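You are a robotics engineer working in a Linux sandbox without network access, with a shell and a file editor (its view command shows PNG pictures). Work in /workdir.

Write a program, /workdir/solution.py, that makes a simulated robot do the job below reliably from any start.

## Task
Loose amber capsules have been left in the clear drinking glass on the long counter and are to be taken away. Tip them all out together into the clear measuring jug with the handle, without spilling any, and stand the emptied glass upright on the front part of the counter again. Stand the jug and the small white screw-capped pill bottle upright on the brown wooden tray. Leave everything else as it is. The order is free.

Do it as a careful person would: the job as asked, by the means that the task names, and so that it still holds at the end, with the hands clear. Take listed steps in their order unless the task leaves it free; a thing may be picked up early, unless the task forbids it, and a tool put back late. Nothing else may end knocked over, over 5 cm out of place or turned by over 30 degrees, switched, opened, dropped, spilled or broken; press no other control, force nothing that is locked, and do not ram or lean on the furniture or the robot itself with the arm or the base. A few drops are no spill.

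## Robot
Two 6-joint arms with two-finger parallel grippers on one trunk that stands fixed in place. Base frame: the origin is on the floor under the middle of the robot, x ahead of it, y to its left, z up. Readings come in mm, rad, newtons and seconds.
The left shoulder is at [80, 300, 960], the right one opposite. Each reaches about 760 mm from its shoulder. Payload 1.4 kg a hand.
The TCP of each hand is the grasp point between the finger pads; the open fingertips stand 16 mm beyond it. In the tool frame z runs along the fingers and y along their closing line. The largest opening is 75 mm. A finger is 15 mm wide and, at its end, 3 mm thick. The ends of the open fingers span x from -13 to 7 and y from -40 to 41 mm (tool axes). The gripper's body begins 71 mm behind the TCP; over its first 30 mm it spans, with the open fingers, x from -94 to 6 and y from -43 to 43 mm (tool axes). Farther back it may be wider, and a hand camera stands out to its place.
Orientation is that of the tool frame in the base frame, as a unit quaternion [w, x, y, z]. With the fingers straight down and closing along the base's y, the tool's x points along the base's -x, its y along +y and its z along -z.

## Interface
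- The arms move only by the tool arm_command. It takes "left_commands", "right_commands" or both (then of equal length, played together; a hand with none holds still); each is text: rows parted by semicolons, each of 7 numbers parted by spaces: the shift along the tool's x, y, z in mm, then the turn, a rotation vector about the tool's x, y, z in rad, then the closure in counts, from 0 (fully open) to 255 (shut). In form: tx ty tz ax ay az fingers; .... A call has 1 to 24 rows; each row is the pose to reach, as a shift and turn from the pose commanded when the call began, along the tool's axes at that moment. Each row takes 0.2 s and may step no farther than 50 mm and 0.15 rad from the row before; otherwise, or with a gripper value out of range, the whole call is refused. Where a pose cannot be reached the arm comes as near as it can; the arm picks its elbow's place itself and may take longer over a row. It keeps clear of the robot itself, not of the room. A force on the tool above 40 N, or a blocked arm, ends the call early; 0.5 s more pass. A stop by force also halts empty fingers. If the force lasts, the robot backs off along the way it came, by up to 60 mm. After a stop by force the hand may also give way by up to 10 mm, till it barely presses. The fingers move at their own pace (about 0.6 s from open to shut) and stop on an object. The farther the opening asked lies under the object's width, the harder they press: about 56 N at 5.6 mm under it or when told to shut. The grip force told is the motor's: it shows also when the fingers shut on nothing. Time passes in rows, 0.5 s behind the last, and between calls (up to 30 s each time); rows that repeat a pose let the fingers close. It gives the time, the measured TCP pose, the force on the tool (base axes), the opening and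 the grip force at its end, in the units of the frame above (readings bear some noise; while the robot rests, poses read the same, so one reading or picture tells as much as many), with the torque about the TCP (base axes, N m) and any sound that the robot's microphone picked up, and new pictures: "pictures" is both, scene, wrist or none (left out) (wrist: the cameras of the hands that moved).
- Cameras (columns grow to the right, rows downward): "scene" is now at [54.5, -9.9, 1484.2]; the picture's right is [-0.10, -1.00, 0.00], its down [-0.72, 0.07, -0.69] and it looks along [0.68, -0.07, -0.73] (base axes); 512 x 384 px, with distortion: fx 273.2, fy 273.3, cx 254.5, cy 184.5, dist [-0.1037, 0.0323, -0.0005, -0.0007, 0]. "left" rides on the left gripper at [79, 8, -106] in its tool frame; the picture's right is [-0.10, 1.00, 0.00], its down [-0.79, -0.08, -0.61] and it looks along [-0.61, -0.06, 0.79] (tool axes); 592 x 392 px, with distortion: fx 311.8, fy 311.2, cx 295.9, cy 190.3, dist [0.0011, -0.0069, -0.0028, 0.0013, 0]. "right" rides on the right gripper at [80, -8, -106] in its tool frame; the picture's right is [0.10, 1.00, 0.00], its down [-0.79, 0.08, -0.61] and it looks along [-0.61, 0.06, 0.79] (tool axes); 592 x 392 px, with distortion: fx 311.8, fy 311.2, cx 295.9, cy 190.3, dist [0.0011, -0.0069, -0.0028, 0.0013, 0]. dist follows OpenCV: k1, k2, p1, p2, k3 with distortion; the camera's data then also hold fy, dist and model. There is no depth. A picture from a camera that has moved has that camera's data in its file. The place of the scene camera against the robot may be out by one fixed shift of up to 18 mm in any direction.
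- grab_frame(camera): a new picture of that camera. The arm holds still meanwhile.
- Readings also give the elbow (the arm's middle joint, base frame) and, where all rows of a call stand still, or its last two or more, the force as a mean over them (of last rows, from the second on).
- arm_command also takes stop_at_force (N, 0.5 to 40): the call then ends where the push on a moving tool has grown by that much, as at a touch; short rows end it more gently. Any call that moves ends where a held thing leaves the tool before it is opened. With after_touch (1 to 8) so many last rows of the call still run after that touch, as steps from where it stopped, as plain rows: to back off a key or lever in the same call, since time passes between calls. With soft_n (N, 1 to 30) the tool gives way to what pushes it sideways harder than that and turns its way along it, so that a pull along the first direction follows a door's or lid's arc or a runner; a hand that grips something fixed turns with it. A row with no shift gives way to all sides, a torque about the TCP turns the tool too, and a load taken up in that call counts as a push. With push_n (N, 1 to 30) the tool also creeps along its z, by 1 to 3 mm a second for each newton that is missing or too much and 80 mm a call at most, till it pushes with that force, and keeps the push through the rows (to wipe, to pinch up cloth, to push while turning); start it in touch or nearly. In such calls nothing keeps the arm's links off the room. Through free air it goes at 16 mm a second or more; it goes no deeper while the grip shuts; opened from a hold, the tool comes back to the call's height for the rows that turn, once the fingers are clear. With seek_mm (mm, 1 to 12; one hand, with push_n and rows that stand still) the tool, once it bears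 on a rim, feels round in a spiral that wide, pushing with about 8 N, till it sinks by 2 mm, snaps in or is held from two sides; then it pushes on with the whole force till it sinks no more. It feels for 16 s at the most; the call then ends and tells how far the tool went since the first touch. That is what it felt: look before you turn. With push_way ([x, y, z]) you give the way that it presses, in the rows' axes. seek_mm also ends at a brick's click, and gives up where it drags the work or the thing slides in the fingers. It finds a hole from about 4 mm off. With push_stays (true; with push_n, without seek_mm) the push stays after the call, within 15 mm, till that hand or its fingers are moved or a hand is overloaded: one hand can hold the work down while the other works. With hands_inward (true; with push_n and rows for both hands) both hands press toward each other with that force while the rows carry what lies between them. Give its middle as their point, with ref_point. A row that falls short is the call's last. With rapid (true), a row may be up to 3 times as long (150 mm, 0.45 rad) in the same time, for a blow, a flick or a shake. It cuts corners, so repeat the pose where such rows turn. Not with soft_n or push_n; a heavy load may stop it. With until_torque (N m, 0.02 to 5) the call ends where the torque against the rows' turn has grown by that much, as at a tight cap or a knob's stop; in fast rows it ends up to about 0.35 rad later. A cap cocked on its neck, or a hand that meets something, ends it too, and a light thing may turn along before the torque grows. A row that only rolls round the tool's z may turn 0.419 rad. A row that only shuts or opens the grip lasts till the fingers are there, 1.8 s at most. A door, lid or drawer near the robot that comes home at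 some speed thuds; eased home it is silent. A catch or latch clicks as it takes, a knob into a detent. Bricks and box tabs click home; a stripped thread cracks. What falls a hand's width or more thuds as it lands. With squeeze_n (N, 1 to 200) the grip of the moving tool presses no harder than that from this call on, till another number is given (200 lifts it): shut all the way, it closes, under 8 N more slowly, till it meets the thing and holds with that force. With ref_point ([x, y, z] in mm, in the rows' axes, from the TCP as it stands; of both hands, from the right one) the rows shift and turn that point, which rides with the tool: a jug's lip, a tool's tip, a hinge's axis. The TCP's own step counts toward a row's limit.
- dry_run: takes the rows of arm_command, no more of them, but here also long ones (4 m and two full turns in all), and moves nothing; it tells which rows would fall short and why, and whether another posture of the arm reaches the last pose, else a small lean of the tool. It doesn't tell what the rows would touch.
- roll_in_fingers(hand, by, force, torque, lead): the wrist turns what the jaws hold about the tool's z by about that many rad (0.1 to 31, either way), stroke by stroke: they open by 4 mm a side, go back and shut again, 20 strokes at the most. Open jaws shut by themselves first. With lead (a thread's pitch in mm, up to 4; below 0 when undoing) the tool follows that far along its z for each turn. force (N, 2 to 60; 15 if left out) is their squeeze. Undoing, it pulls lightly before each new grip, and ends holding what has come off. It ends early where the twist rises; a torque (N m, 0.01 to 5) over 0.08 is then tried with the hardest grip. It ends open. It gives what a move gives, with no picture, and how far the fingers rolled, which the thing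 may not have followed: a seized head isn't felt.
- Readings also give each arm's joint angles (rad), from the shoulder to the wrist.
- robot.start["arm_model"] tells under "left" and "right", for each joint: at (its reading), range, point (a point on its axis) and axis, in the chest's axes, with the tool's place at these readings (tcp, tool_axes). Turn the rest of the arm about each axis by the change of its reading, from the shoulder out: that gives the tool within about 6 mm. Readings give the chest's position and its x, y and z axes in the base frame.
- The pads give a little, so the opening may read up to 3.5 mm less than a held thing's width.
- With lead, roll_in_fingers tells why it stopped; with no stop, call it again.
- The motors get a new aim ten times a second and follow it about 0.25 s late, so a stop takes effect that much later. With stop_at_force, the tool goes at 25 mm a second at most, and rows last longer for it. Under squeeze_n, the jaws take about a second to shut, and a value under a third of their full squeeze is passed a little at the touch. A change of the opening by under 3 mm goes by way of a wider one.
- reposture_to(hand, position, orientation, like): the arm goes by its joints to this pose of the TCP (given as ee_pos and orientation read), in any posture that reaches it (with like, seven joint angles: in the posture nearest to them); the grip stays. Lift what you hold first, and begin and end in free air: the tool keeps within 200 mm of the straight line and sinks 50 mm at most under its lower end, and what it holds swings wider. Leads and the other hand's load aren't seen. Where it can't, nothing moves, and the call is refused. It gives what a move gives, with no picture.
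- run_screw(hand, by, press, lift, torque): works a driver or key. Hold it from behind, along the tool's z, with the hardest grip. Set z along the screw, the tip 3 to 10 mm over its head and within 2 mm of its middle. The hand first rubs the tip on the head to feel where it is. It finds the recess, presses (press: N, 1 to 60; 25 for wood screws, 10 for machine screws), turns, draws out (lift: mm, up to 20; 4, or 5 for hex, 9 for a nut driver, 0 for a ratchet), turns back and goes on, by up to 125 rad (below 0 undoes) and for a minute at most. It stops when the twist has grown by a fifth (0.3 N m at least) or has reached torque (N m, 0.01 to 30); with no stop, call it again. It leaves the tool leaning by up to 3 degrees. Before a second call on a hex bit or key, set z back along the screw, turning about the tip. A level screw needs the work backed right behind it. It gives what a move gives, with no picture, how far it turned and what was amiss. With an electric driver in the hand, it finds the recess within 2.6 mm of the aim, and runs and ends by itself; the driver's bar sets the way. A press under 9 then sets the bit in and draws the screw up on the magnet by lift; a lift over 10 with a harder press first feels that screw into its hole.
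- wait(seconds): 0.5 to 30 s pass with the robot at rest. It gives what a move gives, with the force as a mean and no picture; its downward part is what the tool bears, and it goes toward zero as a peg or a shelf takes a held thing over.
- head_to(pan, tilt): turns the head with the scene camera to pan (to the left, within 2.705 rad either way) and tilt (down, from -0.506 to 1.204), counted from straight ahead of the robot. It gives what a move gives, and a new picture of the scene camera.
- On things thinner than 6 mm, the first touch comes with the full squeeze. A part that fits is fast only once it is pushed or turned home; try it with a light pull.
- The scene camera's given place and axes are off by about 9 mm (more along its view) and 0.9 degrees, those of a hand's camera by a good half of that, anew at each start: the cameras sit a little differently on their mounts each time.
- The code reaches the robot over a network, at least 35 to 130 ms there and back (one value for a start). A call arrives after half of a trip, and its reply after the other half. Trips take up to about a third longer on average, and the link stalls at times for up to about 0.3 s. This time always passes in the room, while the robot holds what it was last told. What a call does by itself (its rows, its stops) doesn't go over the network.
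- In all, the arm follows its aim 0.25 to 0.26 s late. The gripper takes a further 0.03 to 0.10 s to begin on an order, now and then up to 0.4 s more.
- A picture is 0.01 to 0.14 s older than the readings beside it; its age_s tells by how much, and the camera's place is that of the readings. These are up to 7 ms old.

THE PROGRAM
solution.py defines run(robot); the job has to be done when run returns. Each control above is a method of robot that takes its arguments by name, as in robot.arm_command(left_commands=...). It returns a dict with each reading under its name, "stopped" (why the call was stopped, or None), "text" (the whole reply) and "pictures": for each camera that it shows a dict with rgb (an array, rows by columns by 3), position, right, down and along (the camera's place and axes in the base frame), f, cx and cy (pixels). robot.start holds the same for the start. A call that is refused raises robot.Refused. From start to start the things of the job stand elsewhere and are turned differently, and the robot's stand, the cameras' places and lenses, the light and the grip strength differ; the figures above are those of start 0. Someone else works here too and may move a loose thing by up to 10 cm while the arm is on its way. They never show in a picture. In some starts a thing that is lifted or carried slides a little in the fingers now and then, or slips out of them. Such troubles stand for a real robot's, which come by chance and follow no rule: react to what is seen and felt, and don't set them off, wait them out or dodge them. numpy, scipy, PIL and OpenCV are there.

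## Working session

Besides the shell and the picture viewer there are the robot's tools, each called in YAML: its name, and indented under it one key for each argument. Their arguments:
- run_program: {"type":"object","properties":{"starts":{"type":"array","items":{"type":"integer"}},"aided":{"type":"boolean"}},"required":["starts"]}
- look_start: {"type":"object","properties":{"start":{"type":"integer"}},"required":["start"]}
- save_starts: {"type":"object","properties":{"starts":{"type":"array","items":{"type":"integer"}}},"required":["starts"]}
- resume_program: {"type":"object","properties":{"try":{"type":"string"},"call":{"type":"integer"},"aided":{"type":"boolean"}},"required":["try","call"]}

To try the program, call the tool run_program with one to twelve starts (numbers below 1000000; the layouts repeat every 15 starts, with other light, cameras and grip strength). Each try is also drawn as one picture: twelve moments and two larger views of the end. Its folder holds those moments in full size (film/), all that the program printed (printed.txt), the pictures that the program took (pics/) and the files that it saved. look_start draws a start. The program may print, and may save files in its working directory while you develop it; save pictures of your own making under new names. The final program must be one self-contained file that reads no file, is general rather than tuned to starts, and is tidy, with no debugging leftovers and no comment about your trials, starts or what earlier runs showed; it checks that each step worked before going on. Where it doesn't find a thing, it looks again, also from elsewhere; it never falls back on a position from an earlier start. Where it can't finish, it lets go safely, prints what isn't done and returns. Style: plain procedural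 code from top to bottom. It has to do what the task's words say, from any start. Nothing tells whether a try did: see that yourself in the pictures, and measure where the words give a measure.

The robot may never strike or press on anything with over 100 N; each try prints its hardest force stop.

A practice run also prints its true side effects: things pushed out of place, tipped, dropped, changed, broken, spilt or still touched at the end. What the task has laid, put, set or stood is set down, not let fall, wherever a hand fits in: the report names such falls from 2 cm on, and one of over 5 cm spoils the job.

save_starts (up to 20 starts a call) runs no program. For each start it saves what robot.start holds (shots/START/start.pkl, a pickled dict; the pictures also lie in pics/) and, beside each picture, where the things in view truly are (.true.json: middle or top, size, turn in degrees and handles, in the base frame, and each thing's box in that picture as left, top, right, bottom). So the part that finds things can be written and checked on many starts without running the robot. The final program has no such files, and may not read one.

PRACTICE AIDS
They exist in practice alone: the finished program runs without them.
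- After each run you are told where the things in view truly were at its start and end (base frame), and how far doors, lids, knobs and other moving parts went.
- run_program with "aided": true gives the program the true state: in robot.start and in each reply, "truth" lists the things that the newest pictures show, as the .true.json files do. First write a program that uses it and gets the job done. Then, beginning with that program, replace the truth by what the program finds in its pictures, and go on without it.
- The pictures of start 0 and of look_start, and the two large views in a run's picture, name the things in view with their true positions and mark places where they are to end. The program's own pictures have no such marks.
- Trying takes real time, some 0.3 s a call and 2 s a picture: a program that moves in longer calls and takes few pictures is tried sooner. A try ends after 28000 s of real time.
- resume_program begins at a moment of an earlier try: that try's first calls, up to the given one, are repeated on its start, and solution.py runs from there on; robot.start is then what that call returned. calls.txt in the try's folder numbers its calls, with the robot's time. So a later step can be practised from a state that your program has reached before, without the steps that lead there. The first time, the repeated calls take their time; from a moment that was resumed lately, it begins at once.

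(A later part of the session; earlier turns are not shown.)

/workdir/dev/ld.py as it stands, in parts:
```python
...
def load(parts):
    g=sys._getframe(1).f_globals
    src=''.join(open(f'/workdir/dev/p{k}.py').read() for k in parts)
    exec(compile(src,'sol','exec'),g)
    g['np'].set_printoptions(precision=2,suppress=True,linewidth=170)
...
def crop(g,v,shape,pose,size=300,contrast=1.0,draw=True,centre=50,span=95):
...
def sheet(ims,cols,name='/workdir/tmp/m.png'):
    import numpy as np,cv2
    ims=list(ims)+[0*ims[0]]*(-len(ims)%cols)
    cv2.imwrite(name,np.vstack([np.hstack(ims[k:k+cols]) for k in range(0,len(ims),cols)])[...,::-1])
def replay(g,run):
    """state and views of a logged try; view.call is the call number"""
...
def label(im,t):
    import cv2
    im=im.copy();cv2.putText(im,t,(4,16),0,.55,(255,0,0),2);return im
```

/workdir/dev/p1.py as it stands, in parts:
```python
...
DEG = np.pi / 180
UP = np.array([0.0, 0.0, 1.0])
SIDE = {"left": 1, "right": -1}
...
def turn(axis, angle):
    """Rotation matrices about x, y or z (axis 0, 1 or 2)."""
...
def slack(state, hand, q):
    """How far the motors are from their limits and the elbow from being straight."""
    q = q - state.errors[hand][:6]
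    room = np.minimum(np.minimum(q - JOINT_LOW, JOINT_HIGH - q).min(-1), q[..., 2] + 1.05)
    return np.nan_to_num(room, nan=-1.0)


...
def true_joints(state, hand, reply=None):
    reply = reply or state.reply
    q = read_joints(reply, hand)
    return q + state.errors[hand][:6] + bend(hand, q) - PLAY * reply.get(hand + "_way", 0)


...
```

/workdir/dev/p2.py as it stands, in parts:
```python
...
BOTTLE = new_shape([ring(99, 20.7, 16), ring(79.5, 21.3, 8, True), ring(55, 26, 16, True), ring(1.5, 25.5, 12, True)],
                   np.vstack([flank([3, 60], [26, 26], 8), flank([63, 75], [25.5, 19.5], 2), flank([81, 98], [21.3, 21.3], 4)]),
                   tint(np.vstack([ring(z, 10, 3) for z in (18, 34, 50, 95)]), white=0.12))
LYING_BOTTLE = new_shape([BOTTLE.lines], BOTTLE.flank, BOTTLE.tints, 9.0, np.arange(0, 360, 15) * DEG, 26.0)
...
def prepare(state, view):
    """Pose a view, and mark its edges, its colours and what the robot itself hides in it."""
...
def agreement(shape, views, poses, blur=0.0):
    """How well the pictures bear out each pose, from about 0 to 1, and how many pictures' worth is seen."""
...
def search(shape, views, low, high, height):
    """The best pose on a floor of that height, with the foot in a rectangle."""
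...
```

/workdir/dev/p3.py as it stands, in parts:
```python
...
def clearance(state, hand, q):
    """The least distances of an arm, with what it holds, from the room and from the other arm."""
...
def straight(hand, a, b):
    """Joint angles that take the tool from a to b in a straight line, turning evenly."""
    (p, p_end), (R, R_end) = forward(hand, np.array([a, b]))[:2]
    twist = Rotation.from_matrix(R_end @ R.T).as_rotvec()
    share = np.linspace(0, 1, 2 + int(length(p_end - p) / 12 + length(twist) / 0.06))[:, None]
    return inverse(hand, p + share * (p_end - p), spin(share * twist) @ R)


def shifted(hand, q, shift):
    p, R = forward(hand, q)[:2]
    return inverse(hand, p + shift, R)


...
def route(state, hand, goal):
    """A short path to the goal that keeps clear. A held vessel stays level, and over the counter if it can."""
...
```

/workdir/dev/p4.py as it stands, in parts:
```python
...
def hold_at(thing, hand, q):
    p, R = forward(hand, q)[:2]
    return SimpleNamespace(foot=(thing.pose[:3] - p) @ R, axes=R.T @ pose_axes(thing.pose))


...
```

View /workdir/runs/012_start122/film.png

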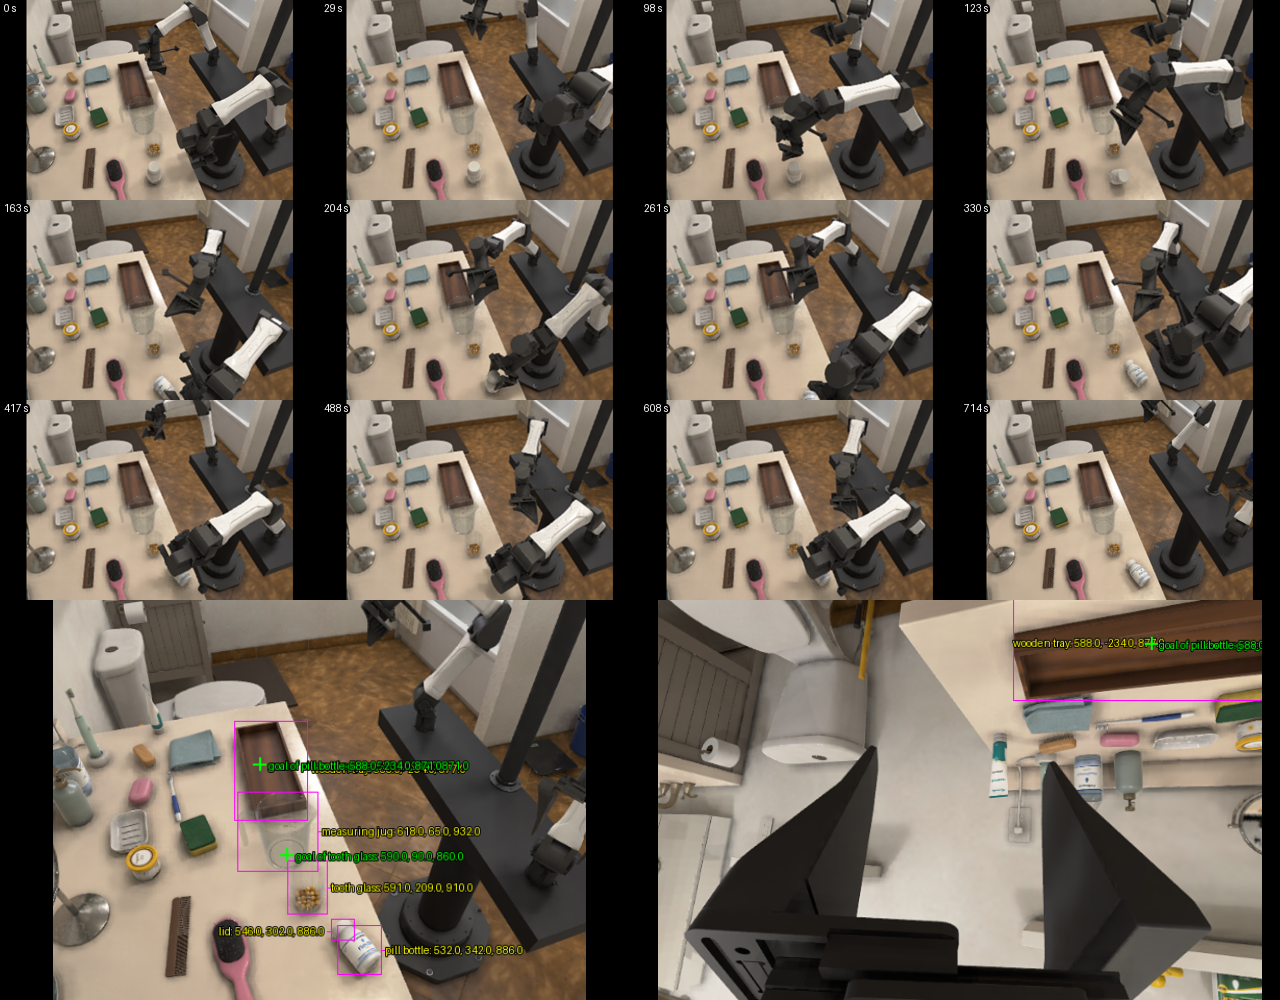

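```bash
cd /workdir/runs; for s in 124 126; do echo == $s; cat 012_start$s/printed.txt; grep -v "^#[0-9]*      *other\|^#[0-9]*    tray\|^#[0-9]*    glass\|lag\|miss" 012_start$s/notes.txt | cut -c1-200 | tail -70; done; cat ../dev/t47.py ../dev/mock.py
```

```text
== 124
round 0 pushed True 300
  picks 0 upright True True
round 1 pushed True 306
  picks 2 upright True True
round 2 pushed False 319
Trying again: the way to the bottle is no longer clear
Trying again: the right arm has no clear way
Trying again: the right arm has no clear way
Trying again: the right arm has no clear way
Trying again: the right arm has no clear way
Trying again: the right arm has no clear way
Trying again: the right arm has no clear way
Trying again: the right arm has no clear way
  picks 2 upright True False
Not done: the bottle isn't seen standing in its place
real 910 s, cpu 174 s
#30 found bottle [462.5 369.9 857.9] 0.00
#30 found glass [601.8 166.  857.4] 0.00
#36 ROUND 0 300.26
#38    bottle [ 83.2 -60.4  26.8] 0.27 1.00
#40    bottle [-66.8  33.6 -26.5] 0.23 2.00
#42    bottle [0.  0.  0.3] 0.20 3.00
#42 found bottle [478.8 343.  858.6] 0.00
#48 ROUND 1 306.03
#50    bottle [-4.1  5.2 26.7] 0.39 1.00
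#52    bottle [ 0.8  0.8 -1.2] 0.39 2.00
#52 found bottle [475.5 349.1 884.1] 0.00
#52 pick bottle left [ 0.1  0.1 -1. ] [ -5.5  37.  -12.2  57.2   5.8  54.5] -24.29
#56    bottle [0.1 1.  1.9] 0.34 1.84
#56   final [475.7 350.1 886. ] [0.2 1.1 1.9]
#59   width 51.30 57.10
#62 put bottle left [522.9 373.8 884.6] [-0. -0. -1.] [ -0.7  36.2 -12.   65.7  -0.  115.5] -21.81
#73   down [522.9 373.8 884.6] [-0.2 -0.6  1.6] [3.50 0.30 1.90]
#77    bottle [-8.2  1.1 26.2] 0.45 0.94
#79    bottle [ 0.5 -0.2 -1.2] 0.46 1.93
#79 found bottle [515.1 374.1 883.6] -9.81
#79 pick bottle left [-0. -0. -1.] [-11.6  30.1  10.   41.2  30.9 106.5] -2.70
#83    bottle [1.6 1.5 1. ] 0.28 1.92
#83   final [516.7 375.6 884.6] [1.6 1.5 1. ]
#87   width 50.00 56.70
#90 put bottle left [498.1 129.  858.6] [ 0.9 -0.4  0. ] [-21.3  14.1  35.9 -17.9  -0.   -0. ] -2.55
#100 hold bottle [4.5 0.  0.7] [-0.2 -0.1] 1.23 0.24 0.29
#100   align [ 1.2  3.5 -0.9] 0.33 0.57
#100    jug [ 0.8 -2.9  1.2] 0.21 1.73
#100   hover [ 4.7 -2.1 45.2]
#109   down [498.1 129.  858.6] [ 4.1 -1.6  0.4] [-0.20 -0.10 -1.20]
#113    bottle [-1.9  0.8  0.3] 0.40 1.00
#115    bottle [ 0.9 -0.4 -0.5] 0.42 2.00
#115 found bottle [501.3 127.9 858.3] 59.11
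#115 ROUND 2 319.12
#117    bottle [-1.6  0.1  0.1] 0.37 1.00
#119    bottle [ 1.9 -0.7  0.4] 0.40 2.00
#119 found bottle [501.5 127.2 858.8] 59.11
#119 pick bottle right [1.  0.2 0. ] [ 50.7  46.9 -17.4   7.3 -30.8  21. ] 13.71
#124    jug [-56.4 -17.5   1. ] 0.18 0.44
#124    bottle [-2.2  2.1 -0.1] 0.40 1.00
#128    jug [-1.5  0.4  1.4] 0.17 0.65
#128    bottle [ 1.  -2.  -1.4] 0.30 2.00
#128   final [500.4 127.3 857.3] [-1.2  0.1 -1.5]
#128 TROUBLE the way to the bottle is no longer clear
#128    jug [-0.  0.  0.] 0.17 0.65
#130    jug [1.  0.9 0.3] 0.25 1.40
#130 handle 255.00 0.13 0.11
#133    jug [ 0.  -0.5 -0. ] 0.28 2.39
#133 handle 189.00 0.18 0.13
#133 found jug [520.8   8.7 860.3] 189.00
#133 pick bottle right [ 1.  -0.1  0. ] [ 53.8  58.6 -41.4  32.7 -47.7  41.3] 10.68
#138    jug [0.8 1.5 1.3] 0.18 0.87
#138    bottle [ 0.7  1.1 -1.3] 0.28 2.00
#138   final [501.  128.3 856. ] [ 0.7  1.  -1.3]
#141   width 50.90 57.10
#144 hold bottle [ 0.2 -0.   8.1] [-0.7  1.2] 0.73 0.13 0.20
#144 put bottle right [ 575.6 -376.7  865.5] [ 1.  -0.1  0. ] [ -8.4  23.8  23.6 -17.1  -0.    0. ] 14.67
#145 TROUBLE the right arm has no clear way
#145 put bottle right [ 575.6 -376.7  865.5] [ 1.  -0.1  0. ] [ -8.4  23.8  23.6 -17.1  -0.    0. ] 14.67
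#145 TROUBLE the right arm has no clear way
#145 put bottle right [ 575.6 -376.7  865.5] [ 1.  -0.1  0. ] [ -8.4  23.8  23.6 -17.1  -0.    0. ] 14.67
#145 TROUBLE the right arm has no clear way
#145 put bottle right [ 575.6 -376.7  865.5] [ 1.  -0.1  0. ] [ -8.4  23.8  23.6 -17.1  -0.    0. ] 14.67
#145 TROUBLE the right arm has no clear way
#145 put bottle right [ 575.6 -376.7  865.5] [ 1.  -0.1  0. ] [ -8.4  23.8  23.6 -17.1  -0.    0. ] 14.67
#145 TROUBLE the right arm has no clear way
#145 put bottle right [ 575.6 -376.7  865.5] [ 1.  -0.1  0. ] [ -8.4  23.8  23.6 -17.1  -0.    0. ] 14.67
#145 TROUBLE the right arm has no clear way
#145 put bottle right [ 575.6 -376.7  865.5] [ 1.  -0.1  0. ] [ -8.4  23.8  23.6 -17.1  -0.    0. ] 14.67
#145 TROUBLE the right arm has no clear way
== 126
round 0 pushed True 336
Trying again: the bottle isn't seen where it was
Trying again: the bottle isn't seen where it was
  picks 4 upright True True
round 1 pushed True 260
  picks 0 upright True True
round 2 pushed True 75
Trying again: the bottle isn't seen where it was
Trying again: the left hand doesn't get to its place
Trying again: the left hand doesn't get to its place
Trying again: the left hand doesn't get to its place
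Trying again: the left hand doesn't get to its place
Trying again: the left hand doesn't get to its place
Trying again: the left hand doesn't get to its place
Trying again: the left hand doesn't get to its place
  picks 8 upright False True
Not done: the bottle isn't seen standing in its place
real 1005 s, cpu 153 s
#30 handle 327.00 0.16 0.09
#30 found jug [513.7   6.  859.6] 327.00
#30    bottle [ 0.1  0.  -0.1] 0.38 5.92
#30 found bottle [541.7 332.2 858.3] 0.00
#30 found glass [554.1 189.  857.9] 0.00
#36 ROUND 0 335.53
#38    bottle [-2.7 -5.6 27. ] 0.29 1.00
#40    bottle [ 2.3  0.9 -2.3] 0.20 2.00
#40 found bottle [541.3 327.5 882.9] 0.00
#40 pick bottle left [ 0.  0. -1.] [ 3.5 31.   6.2  7.8 -1.6  1.6] -24.45
#46    bottle [73.5 60.1  2.3] 0.24 1.25
#46 TROUBLE the bottle isn't seen where it was
#46    bottle [ 0.  -0.2  0. ] 0.24 1.25
#49    bottle [-4.7 -6.4  1.4] 0.16 2.25
#49 found bottle [610.1 381.  886.7] 0.00
#49 pick bottle left [-0. -0. -1.] [  0.3  35.4  -4.8  24.8  25.4 -31.8] -4.01
#55    bottle [-46.5 -52.4  -2.1] 0.36 1.64
#55 TROUBLE the bottle isn't seen where it was
#55    bottle [ 0.  0. -0.] 0.36 1.64
#55 found bottle [563.6 328.7 884.5] 0.00
#55 pick bottle left [ 0. -0. -1.] [  4.9  36.2  -2.9  13.5 -13.9  14.3] -26.04
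#59    bottle [ 4.1  0.  -1.4] 0.35 1.60
#59   final [567.7 328.7 883. ] [ 4.1  0.  -1.4]
#62   width 50.10 57.40
#65 put bottle left [475.4 320.1 884.9] [ 0.  0. -1.] [ -3.1  33.7  -3.8  57.6  44.9 -86.5] -24.45
#81   down [475.4 320.1 884.9] [ 0.2  1.2 -2.4] [0.50 -0.60 -0.20]
#85    bottle [ 0.5 -1.6 26.5] 0.38 0.78
#88    bottle [ 0.1  0.5 -1.5] 0.42 1.78
#88 found bottle [476.2 320.2 883.9] 179.59
#88 pick bottle left [ 0.2 -0.  -1. ] [ 25.   42.5 -18.7  64.  -15.4 -58.1] -7.60
#93    bottle [1.3 2.1 1.5] 0.36 1.69
#93   final [477.5 322.3 885.4] [1.3 2.1 1.5]
#97   width 42.30 58.30
#100 put bottle left [480.2 329.9 858.9] [1.  0.1 0. ] [  4.1  -0.3  60.2 -48.   -0.   -0. ] -2.96
#109 hold bottle [3.9 0.  2.1] [ 0.  -1.3] 1.25 0.24 0.26
#109   align [ 2.8  6.4 -0.2] 0.40 0.71
#109   hover [ 0.3 -1.  46. ]
#119   down [480.2 329.9 858.9] [ 1.3  0.4 -0.8] [0.50 -0.70 -2.50]
#124    bottle [-0.7 -1.6 -1.6] 0.45 1.00
#126    bottle [-0.9 -0.   1.1] 0.41 2.00
#126 found bottle [479.9 328.6 858.4] -76.12
#133 ROUND 1 260.10
#135    bottle [108.7 -26.7  26.5] 0.24 1.00
#137    bottle [-83.3   7.  -24.5] 0.24 2.00
#139    bottle [ 4.3 -0.7 -1.5] 0.24 3.00
#139 found bottle [509.5 308.3 858.8] -76.12
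#148 ROUND 2 74.72
#150    bottle [8.3 3.5 1.4] 0.26 1.00
#152    bottle [ 0.2 -0.  -0.5] 0.23 2.00
#152 found bottle [518.  311.7 859.7] -76.12
#152 pick bottle left [1. 0. 0.] [  1.5  11.9  38.9 -19.8  -0.    0. ] 12.76
#156    bottle [43.5 74.6 25.3] 0.34 1.00
#156 TROUBLE the bottle isn't seen where it was
#156    bottle [ 0.3  0.6 -0.1] 0.34 1.00
#158    bottle [ 0.6  2.  -2. ] 0.21 2.00
#158 found bottle [562.4 389.  882.8] -76.12
#158 pick bottle left [-0. -0. -1.] [  1.6  25.4  11.7  17.4  24.2 -30. ] -4.01
#167 TROUBLE the left hand doesn't get to its place
#167 pick bottle left [-0. -0. -1.] [  1.6  25.4  11.7  17.4  24.2 -30. ] -4.01
#176 TROUBLE the left hand doesn't get to its place
#176 pick bottle left [-0. -0. -1.] [  1.6  25.4  11.7  17.4  24.2 -30. ] -4.01
#185 TROUBLE the left hand doesn't get to its place
#185 pick bottle left [-0. -0. -1.] [  1.6  25.4  11.7  17.4  24.2 -30. ] -4.01
#194 TROUBLE the left hand doesn't get to its place
#194 pick bottle left [-0. -0. -1.] [  1.6  25.4  11.7  17.4  24.2 -30. ] -4.01
#203 TROUBLE the left hand doesn't get to its place
#203 pick bottle left [-0. -0. -1.] [  1.6  25.4  11.7  17.4  24.2 -30. ] -4.01
#212 TROUBLE the left hand doesn't get to its place
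#212 pick bottle left [-0. -0. -1.] [  1.6  25.4  11.7  17.4  24.2 -30. ] -4.01
#221 TROUBLE the left hand doesn't get to its place
# lying bottle: planner coverage
from t16 import *
from multiprocessing import Pool
import os;OP=float(os.environ.get('OP',75))
def one(a):
    s,x,y,psi=a
    S=scene(s);S.poured=True;S.bottle.liked=np.array([S.counter[0]+105,0,0])
    S.jug.pose[:3]=pose_points(S.tray.pose,np.array([100*np.sign(-np.sin(S.tray.pose[5])),0,7]))
    c=np.array([S.counter[0]+x,y,886.]);B=S.bottle;B.pose=np.r_[c-48*turn(2,psi*DEG)[:,0],np.pi/2,(psi+90)*DEG,0]
    if length(c[:2]-S.glass.pose[:2])<90: return ' '
    B.opening=OP
    for k in range(3):
        p=plan_pick(S,B)
        if p is None: return '.' if k==0 else '!'
        h=hold_at(B,p.hand,p.q[0]);put=plan_put(S,p.hand,B,h,spots_for(S,B))
        S.goal={h:PARK*MIRROR[h] for h in SIDE}
        if route(S,p.hand,p.q[2]) is None: return 'a'
        S.goal[p.hand]=p.q[3];B.hand,B.hold=p.hand,h
        if route(S,p.hand,put.q[3]) is None: return 'r'
        B.pose=pose_in_hand(S,B,put.q[0]);B.hand=None
        if put.frame[2,2]>.9: return ('T' if put.foot[2]>863 else 'c') if k==0 else str(k+1)
    return 'x'
if __name__=='__main__':
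  for s in map(int,sys.argv[1:]):
    cells=[(x,y) for x in (110,170) for y in (450,330,100,-30)]
    t=time.time()
    with Pool(2) as P: R=P.map(one,[(s,x,y,psi) for x,y in cells for psi in range(0,360,30)],4)
    print('layout',s,scene(s).counter[0],scene(s).glass.pose[:2],time.time()-t)
    for k in range(2): print('  ',cells[4*k][0],' | '.join(''.join(R[12*j:12*j+12]) for j in range(4*k,4*k+4)))
from ld import *
load('1234')
import traceback
lay=pickle.load(open('../tmp/lay.pkl','rb'));st=pickle.load(open('../shots/0/start.pkl','rb'));E={5:400,7:350,8:350,13:400}
VERB=len(sys.argv)>2
def note(*a):
    if VERB or a[0] in('TROUBLE','pick','put'): print(*a)
def keep(s): pass
class Mock:
    class Refused(Exception): pass
    def __init__(s,event=None):
        s.start=st;s.q={h:read_joints(st,h) for h in SIDE};s.aim={h:forward(h,s.q[h])[:2] for h in SIDE};s.op={h:75. for h in SIDE};s.n=0;s.event=event;s.rng=np.random.default_rng(1)
    def reply(s,stopped=None):
        r=dict(stopped=stopped,text='',pictures={})
        for h in SIDE:
            q=s.q[h]*MIRROR[h]*[-1,1,1,1,1,-1]+[0,0,np.pi/2,0,np.pi/2,0];r[h+'_joint angles']=np.insert(q,2,0);r[h+'_opening']=s.op[h];r[h+'_grasp_force']=0;r[h+'_wrist_force']=[0,0,0]
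        return r
    def grab_frame(s,camera): s.n+=1;return dict(pictures={camera:st['pictures'][camera]})
    def wait(s,seconds): return s.reply()
    def reposture_to(s,hand,position,orientation):
        s.aim[hand]=np.array(position),Rotation.from_quat(np.roll(orientation,-1)).as_matrix();s.q[hand]=inverse(hand,*s.aim[hand]);return s.reply()
    def arm_command(s,**kw):
        s.n+=1;stopped=None
        for h in SIDE:
            if h+'_commands' not in kw: continue
            rows=np.array([[float(v) for v in x.split()] for x in kw[h+'_commands'].split(';')]);assert len(rows)<=24 and np.isfinite(rows).all()
            d=np.diff(np.vstack([np.zeros(6),rows[:,:6]]),axis=0);RR=spin(np.vstack([np.zeros(3),rows[:,3:6]]))
            assert length(d[:,:3]).max()<=50 and Rotation.from_matrix(np.swapaxes(RR[:-1],1,2)@RR[1:]).magnitude().max()<=.15,(length(d[:,:3]).max(),d)
            p0,R0=s.aim[h];th=held_by(S,h)
            for row in rows:
                s.aim[h]=p0+R0@row[:3],R0@spin(row[3:6]);a=inverse(h,s.aim[h][0]+s.rng.normal(0,.8,3),s.aim[h][1]);assert np.isfinite(a).all()
                load=np.zeros(6)
                if th and s.op[h]>1:
                    p,R=forward(h,s.q[h])[:2];load=weight_torques(h,s.q[h],np.tile(p+R@(th.hold.foot+42*th.hold.axes[:,2]),(6,1)),[0]*5+[th.weight])
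                f=FRICTION+FRICTION_PER_NM*np.abs(own_torques(h,a)+load);a=a+SOFTNESS*load;s.q[h]=np.clip(s.q[h],a-f,a+f)
                if th and s.op[h]>1:
                    ft=pose_in_hand(S,th,s.q[h]+bend(h,s.q[h]))[:3];under=floor_under(S,ft)-ft[2]
                    if under>0: s.q[h]=shifted(h,s.q[h],under*UP)
            want=75*(1-rows[-1,6]/255)
            if want>1: s.op[h]=want
            elif s.op[h] in(75,) or abs(s.op[h]-48)<.4: s.op[h]={'glass':68.,'jug':7.,'bottle':51.}[th.name]
            if th and s.event and th.name==s.event[0] and th.lifted and len(rows)>7 and pose_in_hand(S,th,s.q[h])[2]>915:
                s.op[h]=s.event[1];stopped='left the tool' if s.event[1]<1 else None;s.event=None
        return s.reply(stopped)
def survey(robot,state):
    global S;S=state;L=lay[K];S.counter[0]=E.get(K) or L['counter front']['top'][0]-140
    for t,n in((S.glass,'tooth glass'),(S.bottle,'pill bottle'),(S.jug,'measuring jug'),(S.tray,'wooden tray')): t.pose=np.r_[L[n]['centre'][:2],860,0,0,L[n]['yaw']*DEG]
    S.jug.pose[:3]-=17*turn(2,S.jug.pose[5])[:,0]
    for h in SIDE: S.goal[h]=PARK*MIRROR[h];take_aim(robot,S,h,S.goal[h])
    S.views=photograph(robot,S,SIDE);S.lookouts={v.hand:lookouts(S,v) for v in S.views}
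def update(state,thing,views,*a): return 2
def find_handle(*a): return True
def refine(shape,views,pose,*a): return pose,.3,1
def capsules_in(*a): return 0,1
for k,spec in enumerate(sys.argv[1].split(',')):
    K=int(spec.split(':')[0]);ev=spec.split(':')[1:];m=Mock((ev[0],float(ev[1])) if ev else None);t=time.time();print('== layout',spec)
    try: run(m)
    except Exception: traceback.print_exc()
    print('calls',m.n,'%.0fs'%(time.time()-t))
```

```bash
cd /workdir/dev; cat t25.py ld.py; ls ../runs/012_start126/pics | tail -30
```

```text
from ld import *
load('1234')
S,V,log=replay(globals(),sys.argv[1])
print([(v.call,v.hand[0]) for v in V])
want=[int(a) for a in sys.argv[2].split(',')]
sheet([label(v.rgb[::-1,::-1],f'{v.call} {v.hand}') for v in V if v.call in want],2)
import pickle,time,sys,glob
def load(parts):
    g=sys._getframe(1).f_globals
    src=''.join(open(f'/workdir/dev/p{k}.py').read() for k in parts)
    exec(compile(src,'sol','exec'),g)
    g['np'].set_printoptions(precision=2,suppress=True,linewidth=170)
def heat(m,x0,y0,step,k):
    import numpy as np,cv2
    im=cv2.applyColorMap((np.clip(m/m.max(),0,1)*255).astype(np.uint8)[::-1],cv2.COLORMAP_INFERNO)
    im=cv2.resize(im,None,fx=k*step,fy=k*step,interpolation=cv2.INTER_LINEAR);H,W=im.shape[:2]
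    for x in range(-200,400,10):
        u=int((x-x0+step/2)*k)
        if 0<=u<W: im[::4,u]=200;cv2.putText(im,str(x),(u+1,H-3),0,.35,(255,255,255))
    for y in range(-200,400,10):
        v=H-1-int((y-y0+step/2)*k)
        if 0<=v<H: im[v,::4]=200;cv2.putText(im,str(y),(0,v),0,.35,(255,255,255))
    cv2.putText(im,'%.2f'%m.max(),(W-40,12),0,.4,(0,255,0));return im
def row(ims):
    import numpy as np
    H=max(i.shape[0] for i in ims);return np.hstack([np.pad(i,((H-i.shape[0],0),(0,4),(0,0))) for i in ims])
def crop(g,v,shape,pose,size=300,contrast=1.0,draw=True,centre=50,span=95):
    import numpy as np,cv2
    c=pose[:3]+g['pose_axes'](pose)[:,2]*centre;uv=g['project'](v,c);loc=(c-v.place)@v.axes;h=span*v.focal[0]/max(loc[2],30);k=size/2/h
    M=np.array([[k,0,size/2-k*uv[0]],[0,k,size/2-k*uv[1]]])
    im=cv2.warpAffine(v.rgb,M,(size,size),flags=cv2.INTER_CUBIC).astype(np.float32)
    if contrast!=1: m=np.median(im.reshape(-1,3),0);im=(im-m)*contrast+150
    im=np.clip(im,0,255).astype(np.uint8)
    if draw:
        P,T,ok=g['outline'](shape,v,pose[None,:3],g['pose_axes'](pose[None]))
        for p in g['pixels'](v,P[0][ok[0]]): cv2.circle(im,tuple(np.clip((p@M[:,:2].T+M[:,2])*8,-1e6,1e6).astype(int)),7,(255,0,0),-1,cv2.LINE_AA,3)
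    return im[::-1,::-1].copy()
def sheet(ims,cols,name='/workdir/tmp/m.png'):
    import numpy as np,cv2
    ims=list(ims)+[0*ims[0]]*(-len(ims)%cols)
    cv2.imwrite(name,np.vstack([np.hstack(ims[k:k+cols]) for k in range(0,len(ims),cols)])[...,::-1])
def replay(g,run):
    """state and views of a logged try; view.call is the call number"""
    import numpy as np
    st,log,T=pickle.load(open(f'/workdir/runs/{run}/log.pkl','rb'))
    S=g['new_state'](st);V=[];r=st
    if T: S.errors=T['errors'];S.counter=T['counter']
    for k,(n,kw,x) in enumerate(log):
        if 'time_s' in x and 'left_opening' in x: r={a:b for a,b in x.items() if a!='pictures'}
        for h in ('left','right'):
            if h in x.get('pictures',{}):
                v=g['new_view'](h,x['pictures'][h],r);v.call=k+1;v.place,v.axes=g['camera_pose'](S,h,r);V.append(v)
    return S,V,log
def label(im,t):
    import cv2
    im=im.copy();cv2.putText(im,t,(4,16),0,.55,(255,0,0),2);return im
114_left.json
114_left.png
115_right.json
115_right.png
122_left.json
122_left.png
123_right.json
123_right.png
132_left.json
132_left.png
133_right.json
133_right.png
150_left.json
150_left.png
152_left.json
152_left.png
163_left.json
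163_left.png
165_left.json
165_left.png
167_left.json
167_left.png
180_left.json
180_left.png
182_left.json
182_left.png
187_right.json
187_right.png
189_left.json
189_left.png
```

View /workdir/runs/012_start126/film.png

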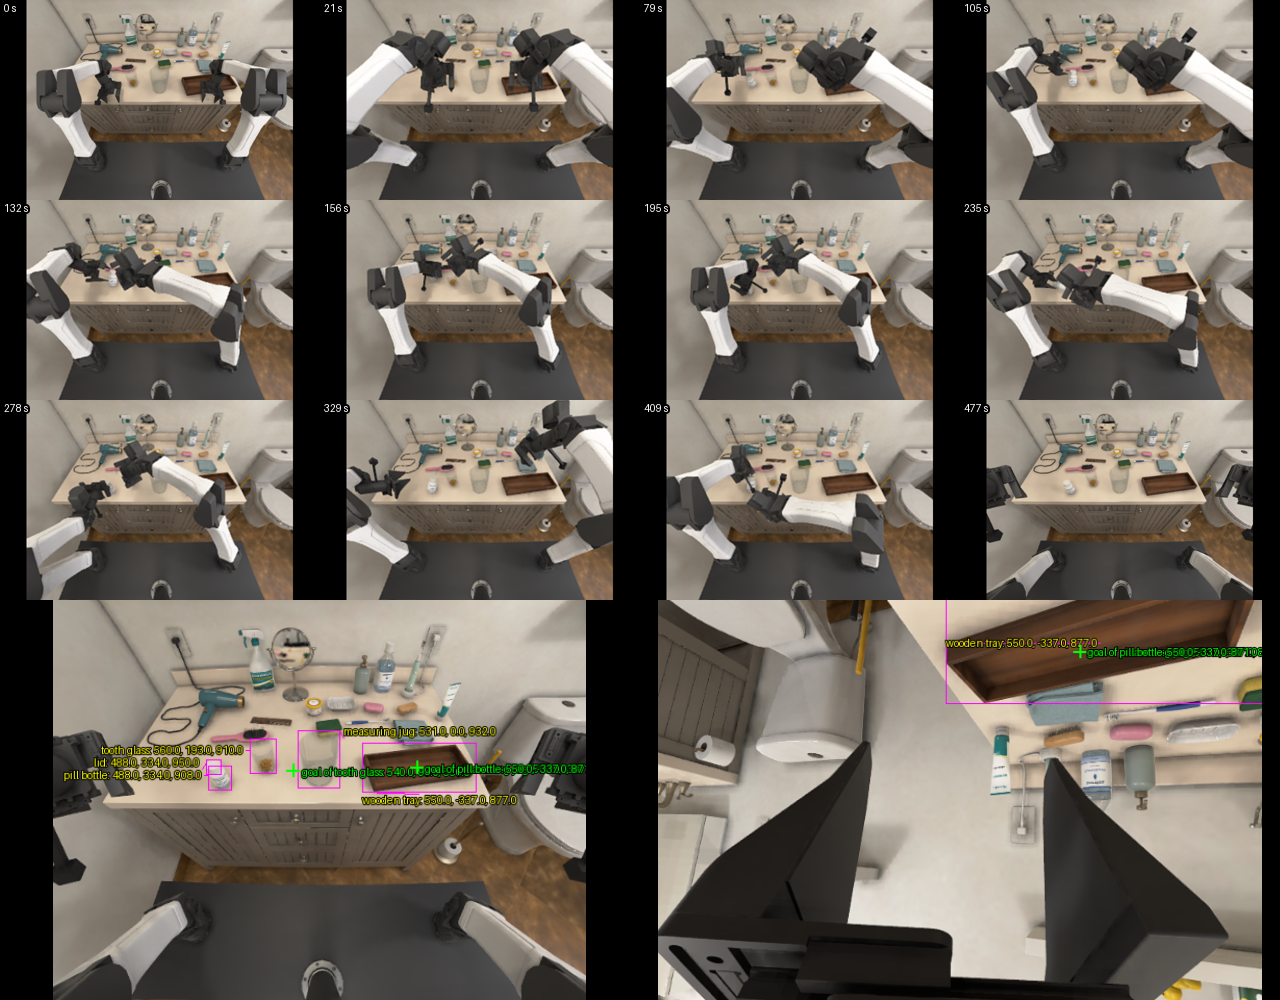

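```bash
cd /workdir/dev; grep -n "" ../runs/012_start126/notes.txt | sed -n '/ROUND 1/,/#167/p' | grep -v "tray\|glass" | cut -c1-150; cat > t48.py <<'EOF'
from ld import *
load('1234')
def note(*a): print(*a)
S,V,log=replay(globals(),sys.argv[1])
want=[int(a) for a in sys.argv[2].split(',')]
W=[prepare(S,v) for v in V if v.call in want]
c=np.array([float(a) for a in sys.argv[3].split(',')])
ims=[]
for n in range(1,len(W)+1):
  for sh in (BOTTLE,LYING_BOTTLE):
    t=time.time();f=search(sh,W[:n],c-125,c+125,S.counter[2]);print(n,W[n-1].call,'lying' if sh.lying else 'up',f[0][:3],f[0][4]/DEG,f[1],f[2],time.time()-t)
f=search(BOTTLE,W,c-125,c+125,S.counter[2])
for v in W:
    print(v.call,v.hand,v.place,agreement(BOTTLE,[v],f[0][None]),search(BOTTLE,[v],c-125,c+125,S.counter[2])[:2],search(LYING_BOTTLE,[v],c-125,c+125,S.counter[2])[:2])
    ims.append(label(crop(globals(),v,BOTTLE,f[0]),str(v.call)))
sheet(ims,4)
EOF
python3 t48.py 012_start126 135,137,139,150,152,156,158 490,320
```

```text
98:#133 ROUND 1 260.10
99:#135      other [40.1 -4.5 -0.5] 0.20 1.00
100:#135      other [120.7 -12.   25.7] 0.24 1.00
101:#135    bottle [108.7 -26.7  26.5] 0.24 1.00
102:#137      other [-81.6   5.7 -26. ] 0.24 2.00
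103:#137      other [-47.3  23.8  24.1] 0.21 2.00
104:#137    bottle [-83.3   7.  -24.5] 0.24 2.00
105:#139      other [-0.6  0.8 -0.3] 0.21 3.00
106:#139      other [ 44.1 -17.5  25.8] 0.17 3.00
107:#139    bottle [ 4.3 -0.7 -1.5] 0.24 3.00
108:#139 found bottle [509.5 308.3 858.8] -76.12
109:#148 ROUND 2 74.72
110:#150      other [ 2.9 -1.7 -1.9] 0.28 1.00
111:#150      other [ 59.6 -18.5  24.3] 0.26 1.00
112:#150    bottle [8.3 3.5 1.4] 0.26 1.00
113:#152      other [ 1.8 -1.3 -1.1] 0.23 2.00
114:#152      other [-133.6   92.3   25.3] 0.23 0.32
115:#152    bottle [ 0.2 -0.  -0.5] 0.23 2.00
116:#152 found bottle [518.  311.7 859.7] -76.12
117:#152 pick bottle left [1. 0. 0.] [  1.5  11.9  38.9 -19.8  -0.    0. ] 12.76
118:#156      other [  37.  -125.3    0.1] 0.17 0.33
119:#156      other [50.7 67.8 25.6] 0.34 1.00
120:#156    bottle [43.5 74.6 25.3] 0.34 1.00
122:#156 TROUBLE the bottle isn't seen where it was
123:#156      other [-48.2 -69.  -25.9] 0.18 1.00
124:#156      other [-0.4 -0.7  0.2] 0.34 1.00
125:#156    bottle [ 0.3  0.6 -0.1] 0.34 1.00
126:#158      other [-51.9 -70.3 -24. ] 0.19 2.00
127:#158      other [-10.4 -10.    2.7] 0.19 2.00
128:#158    bottle [ 0.6  2.  -2. ] 0.21 2.00
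129:#158 found bottle [562.4 389.  882.8] -76.12
130:#158 pick bottle left [-0. -0. -1.] [  1.6  25.4  11.7  17.4  24.2 -30. ] -4.01
131:#167 TROUBLE the left hand doesn't get to its place
1 135 up [508.   309.88 858.74] 0.0 0.19639394633064183 1.0 0.262357234954834
1 135 lying [588.52 302.97 885.05] 263.0802450931847 0.23740997148925003 1.0 0.7947628498077393
2 137 up [505.25 309.33 860.39] 0.0 0.24194514470535955 2.0 0.4909803867340088
2 137 lying [562.85 308.2  884.69] 261.3536396145445 0.19292591549923058 2.0 1.6323957443237305
3 139 up [508.25 309.84 858.61] 0.0 0.22492702795252467 3.0 0.74147629737854
3 139 lying [553.79 291.37 884.51] 243.84722890515397 0.166416840743387 3.0 2.417776107788086
4 150 up [521.45 309.32 857.57] 0.0 0.19923132170576582 4.0 0.9450926780700684
4 150 lying [574.72 294.5  884.04] 254.79165193831264 0.1641114185379377 4.0 3.086703062057495
5 152 up [521.48 309.27 857.51] 0.0 0.1937507198151517 5.0 1.2244014739990234
5 152 lying [457.81 328.98 885.35] 77.51958079603055 0.1617663902412173 4.858128994165046 3.7906484603881836
6 156 up [508.33 310.68 859.78] 0.0 0.18352037560657555 6.0 1.4012322425842285
6 156 lying [458.6  329.35 884.99] 76.69540295066804 0.15852577030837034 5.866073909419283 4.248720169067383
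7 158 up [508.34 310.83 859.24] 0.0 0.18012175348890175 7.0 1.7709312438964844
7 158 lying [458.28 334.09 884.35] 70.45321220451822 0.16980734554910254 6.83273131425396 6.682998418807983
135 left [ 277.41  292.27 1128.2 ] (array([0.18]), array([1.])) (array([508.  , 309.88, 858.74,   0.  ,   0.  ,   0.  ]), np.float64(0.19639394633064183)) (array([588.52, 302.97, 885.05,   1.57,   4.59,   0.  ]), np.float64(0.23740997148925003))
137 left [ 474.86  279.37 1176.88] (array([0.21]), array([1.])) (array([505.11, 309.15, 859.02,   0.  ,   0.  ,   0.  ]), np.float64(0.29032782750614317)) (array([558.34, 287.63, 885.17,   1.57,   4.24,   0.  ]), np.float64(0.22920677732973727))
139 left [ 399.02  441.98 1174.85] (array([0.21]), array([1.])) (array([496.11, 321.36, 858.53,   0.  ,   0.  ,   0.  ]), np.float64(0.29423673740286227)) (array([556.13, 257.89, 884.85,   1.57,   3.97,   0.  ]), np.float64(0.2871141007908916))
150 left [ 384.1   344.31 1168.56] (array([0.13]), array([1.])) (array([520.45, 309.68, 858.41,   0.  ,   0.  ,   0.  ]), np.float64(0.2815908945631118)) (array([577.42, 292.82, 884.28,   1.57,   4.42,   0.  ]), np.float64(0.25864306030647766))
152 left [ 345.53  201.34 1165.97] (array([0.15]), array([1.])) (array([492.21, 297.14, 858.02,   0.  ,   0.  ,   0.  ]), np.float64(0.21408597748643696)) (array([374.2 , 411.25, 884.91,   1.57,   4.7 ,   0.  ]), np.float64(0.33319271254768484))
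156 right [ 415.38   35.05 1172.1 ] (array([0.12]), array([1.])) (array([380.14, 389.29, 858.81,   0.  ,   0.  ,   0.  ]), np.float64(0.24364012410271657)) (array([560.48, 386.6 , 885.01,   1.57,   5.4 ,   0.  ]), np.float64(0.33899028254195807))
158 left [ 321.41  345.63 1103.9 ] (array([0.15]), array([1.])) (array([510.55, 318.18, 858.44,   0.  ,   0.  ,   0.  ]), np.float64(0.2149242233790266)) (array([596.52, 296.92, 885.13,   1.57,   4.51,   0.  ]), np.float64(0.23853318379615135))
```

View /workdir/tmp/m.png

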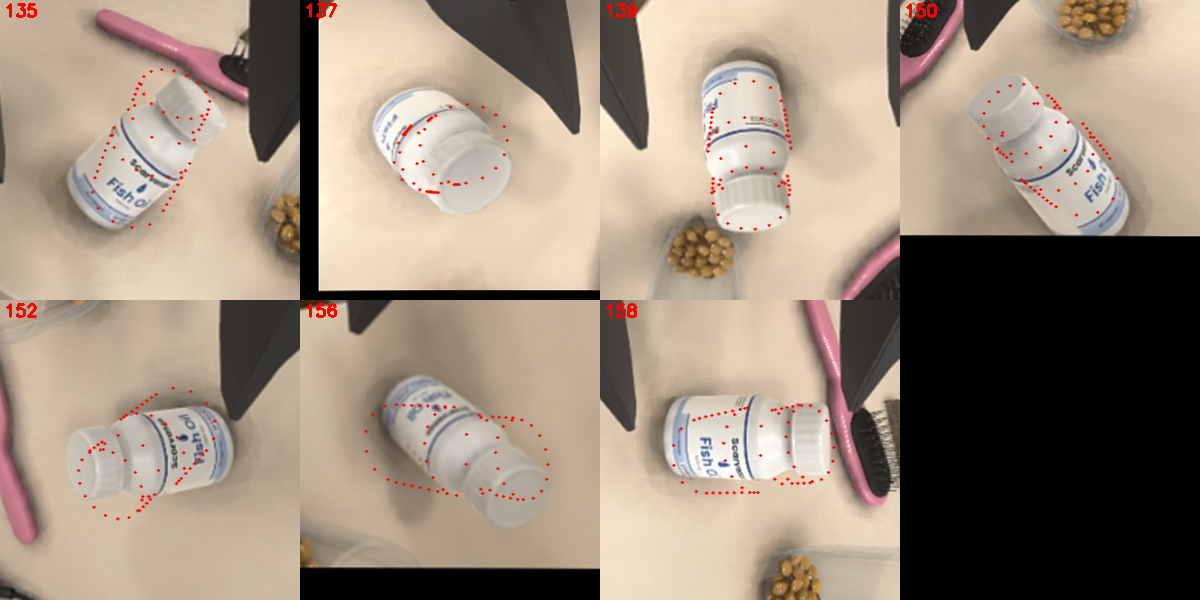

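```bash
cd /workdir/dev; cat t16.py; grep "found" ../runs/012_start124/notes.txt | head -5; cat > t49.py <<'EOF'
from ld import *
load('1234')
def note(*a): print(*a)
S,V,log=replay(globals(),'012_start124')
import re
N=open('../runs/012_start124/notes.txt').read()
def last(name):
    m=re.findall(r'found %s \[(.*?)\] (\S+)'%name,N)[-1];return np.r_[np.array(m[0].split(),float),0,0,float(m[1])*DEG]
for t in (S.tray,S.jug,S.glass,S.bottle): t.pose=last(t.name);print(t.name,t.pose)
r=log[144][2];S.reply=r
for h in SIDE: S.goal[h]=true_joints(S,h,r);print(S.goal[h]/DEG)
B=S.bottle;q0=np.array([53.8,58.6,-41.4,32.7,-47.7,41.3])*DEG
B.hold=hold_at(B,'right',q0);B.hand='right'
goal=shifted('right',np.array([-8.4,23.8,23.6,-17.1,0,0])*DEG,45*UP)
print(route(S,'right',goal))
print(clearance(S,'right',S.goal['right'][None]),clearance(S,'right',goal[None]),slack(S,'right',S.goal['right'])/DEG)
end=S.goal['right'];inward=-turn(2,end[0])[:,0]
for up in (0,50,110,180):
  for back in (0,70,150):
    q=shifted('right',end,up*UP+back*inward);s=slack(S,'right',q)
    print(up,back,s/DEG,clearance(S,'right',straight('right',end,q)).min(0) if s>0 else '')
EOF
python3 t49.py
```

```text
from ld import *
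load('1234')
note=print
lay=pickle.load(open('../tmp/lay.pkl','rb'))
st=pickle.load(open('../shots/0/start.pkl','rb'))
E={5:400,7:350,8:350,13:400}
def scene(s):
    S=new_state(st);L=lay[s]
    S.counter[0]=E.get(s) or L['counter front']['top'][0]-140
    for t,n in((S.glass,'tooth glass'),(S.bottle,'pill bottle'),(S.jug,'measuring jug'),(S.tray,'wooden tray')):
        t.pose=np.r_[L[n]['centre'][:2],860,0,0,L[n]['yaw']*DEG]
    S.jug.pose[:3]-=17*turn(2,S.jug.pose[5])[:,0]
    S.goal={h:PARK*MIRROR[h] for h in SIDE}
    return S
def d(p): return p and f"{p.hand[0]} hd{heading_of(p.frame[:,0])/DEG:.0f} pitch{np.degrees(np.arcsin(-p.hold.axes[2,2])):.0f} m{p.merit:.1f} @{p.foot[:2].round()}"
if __name__=='__main__':
  for s in range(15):
    S=scene(s);t=time.time()
    g=plan_glass(S);print(s,'glass',d(g),'%.1fs'%(time.time()-t))
    if g and s in(1,3,12): print(plan_pour(S,g.hand,g.hold)[0]/DEG)
    t=time.time();sp=jug_spots(S);j=plan_carry(S,S.jug,sp)
    if j:
        h=hold_at(S.jug,j.hand,j.q[0]);put=best_stance(S,j.hand,S.jug,h,sp);print('   jug',d(j),'->',d(put),'%.1fs'%(time.time()-t))
        S.jug.hand,S.jug.hold=j.hand,h;S.jug.pose=pose_in_hand(S,S.jug,put.q[0]);S.jug.hand=None
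    b=plan_carry(S,S.bottle,tray_spots(S,S.bottle));print('   bottle',d(b))
#30 found tray [ 574.2 -297.4  858.5] 91.02
#30 found jug [577.7  25.4 857.6] 189.00
#30 found bottle [462.5 369.9 857.9] 0.00
#30 found glass [601.8 166.  857.4] 0.00
#42 found bottle [478.8 343.  858.6] 0.00
tray [ 574.2  -297.4   858.5     0.      0.      1.59]
jug [520.8   8.7 860.3   0.    0.    3.3]
glass [601.8 166.  857.4   0.    0.    0. ]
bottle [501.5  127.2  858.8    0.     0.     1.03]
[ 25.34 -29.76  -0.49  80.07  -0.06   0.17]
[ 53.76  60.75 -54.24  44.43 -47.76  41.47]
None
[[ 25.05 146.89]] [[ 34.35 467.79]] 5.964538968234408
0 0 5.964538968234523 [ 25.05 146.89]
0 70 38.97519671924414 [ -0.88 146.89]
0 150 38.97519671924414 [-17.4  146.89]
50 0 -57.29577951308232 
50 70 37.21019278060667 [ -0.98 146.89]
50 150 38.97519671924414 [-17.28 146.89]
110 0 -57.29577951308232 
110 70 19.340928893589602 [  1.9  143.87]
110 150 38.97519671924414 [ -7.58 146.89]
180 0 -57.29577951308232 
180 70 -57.29577951308232 
180 150 26.518899314314716 [ -0.15 146.89]
```

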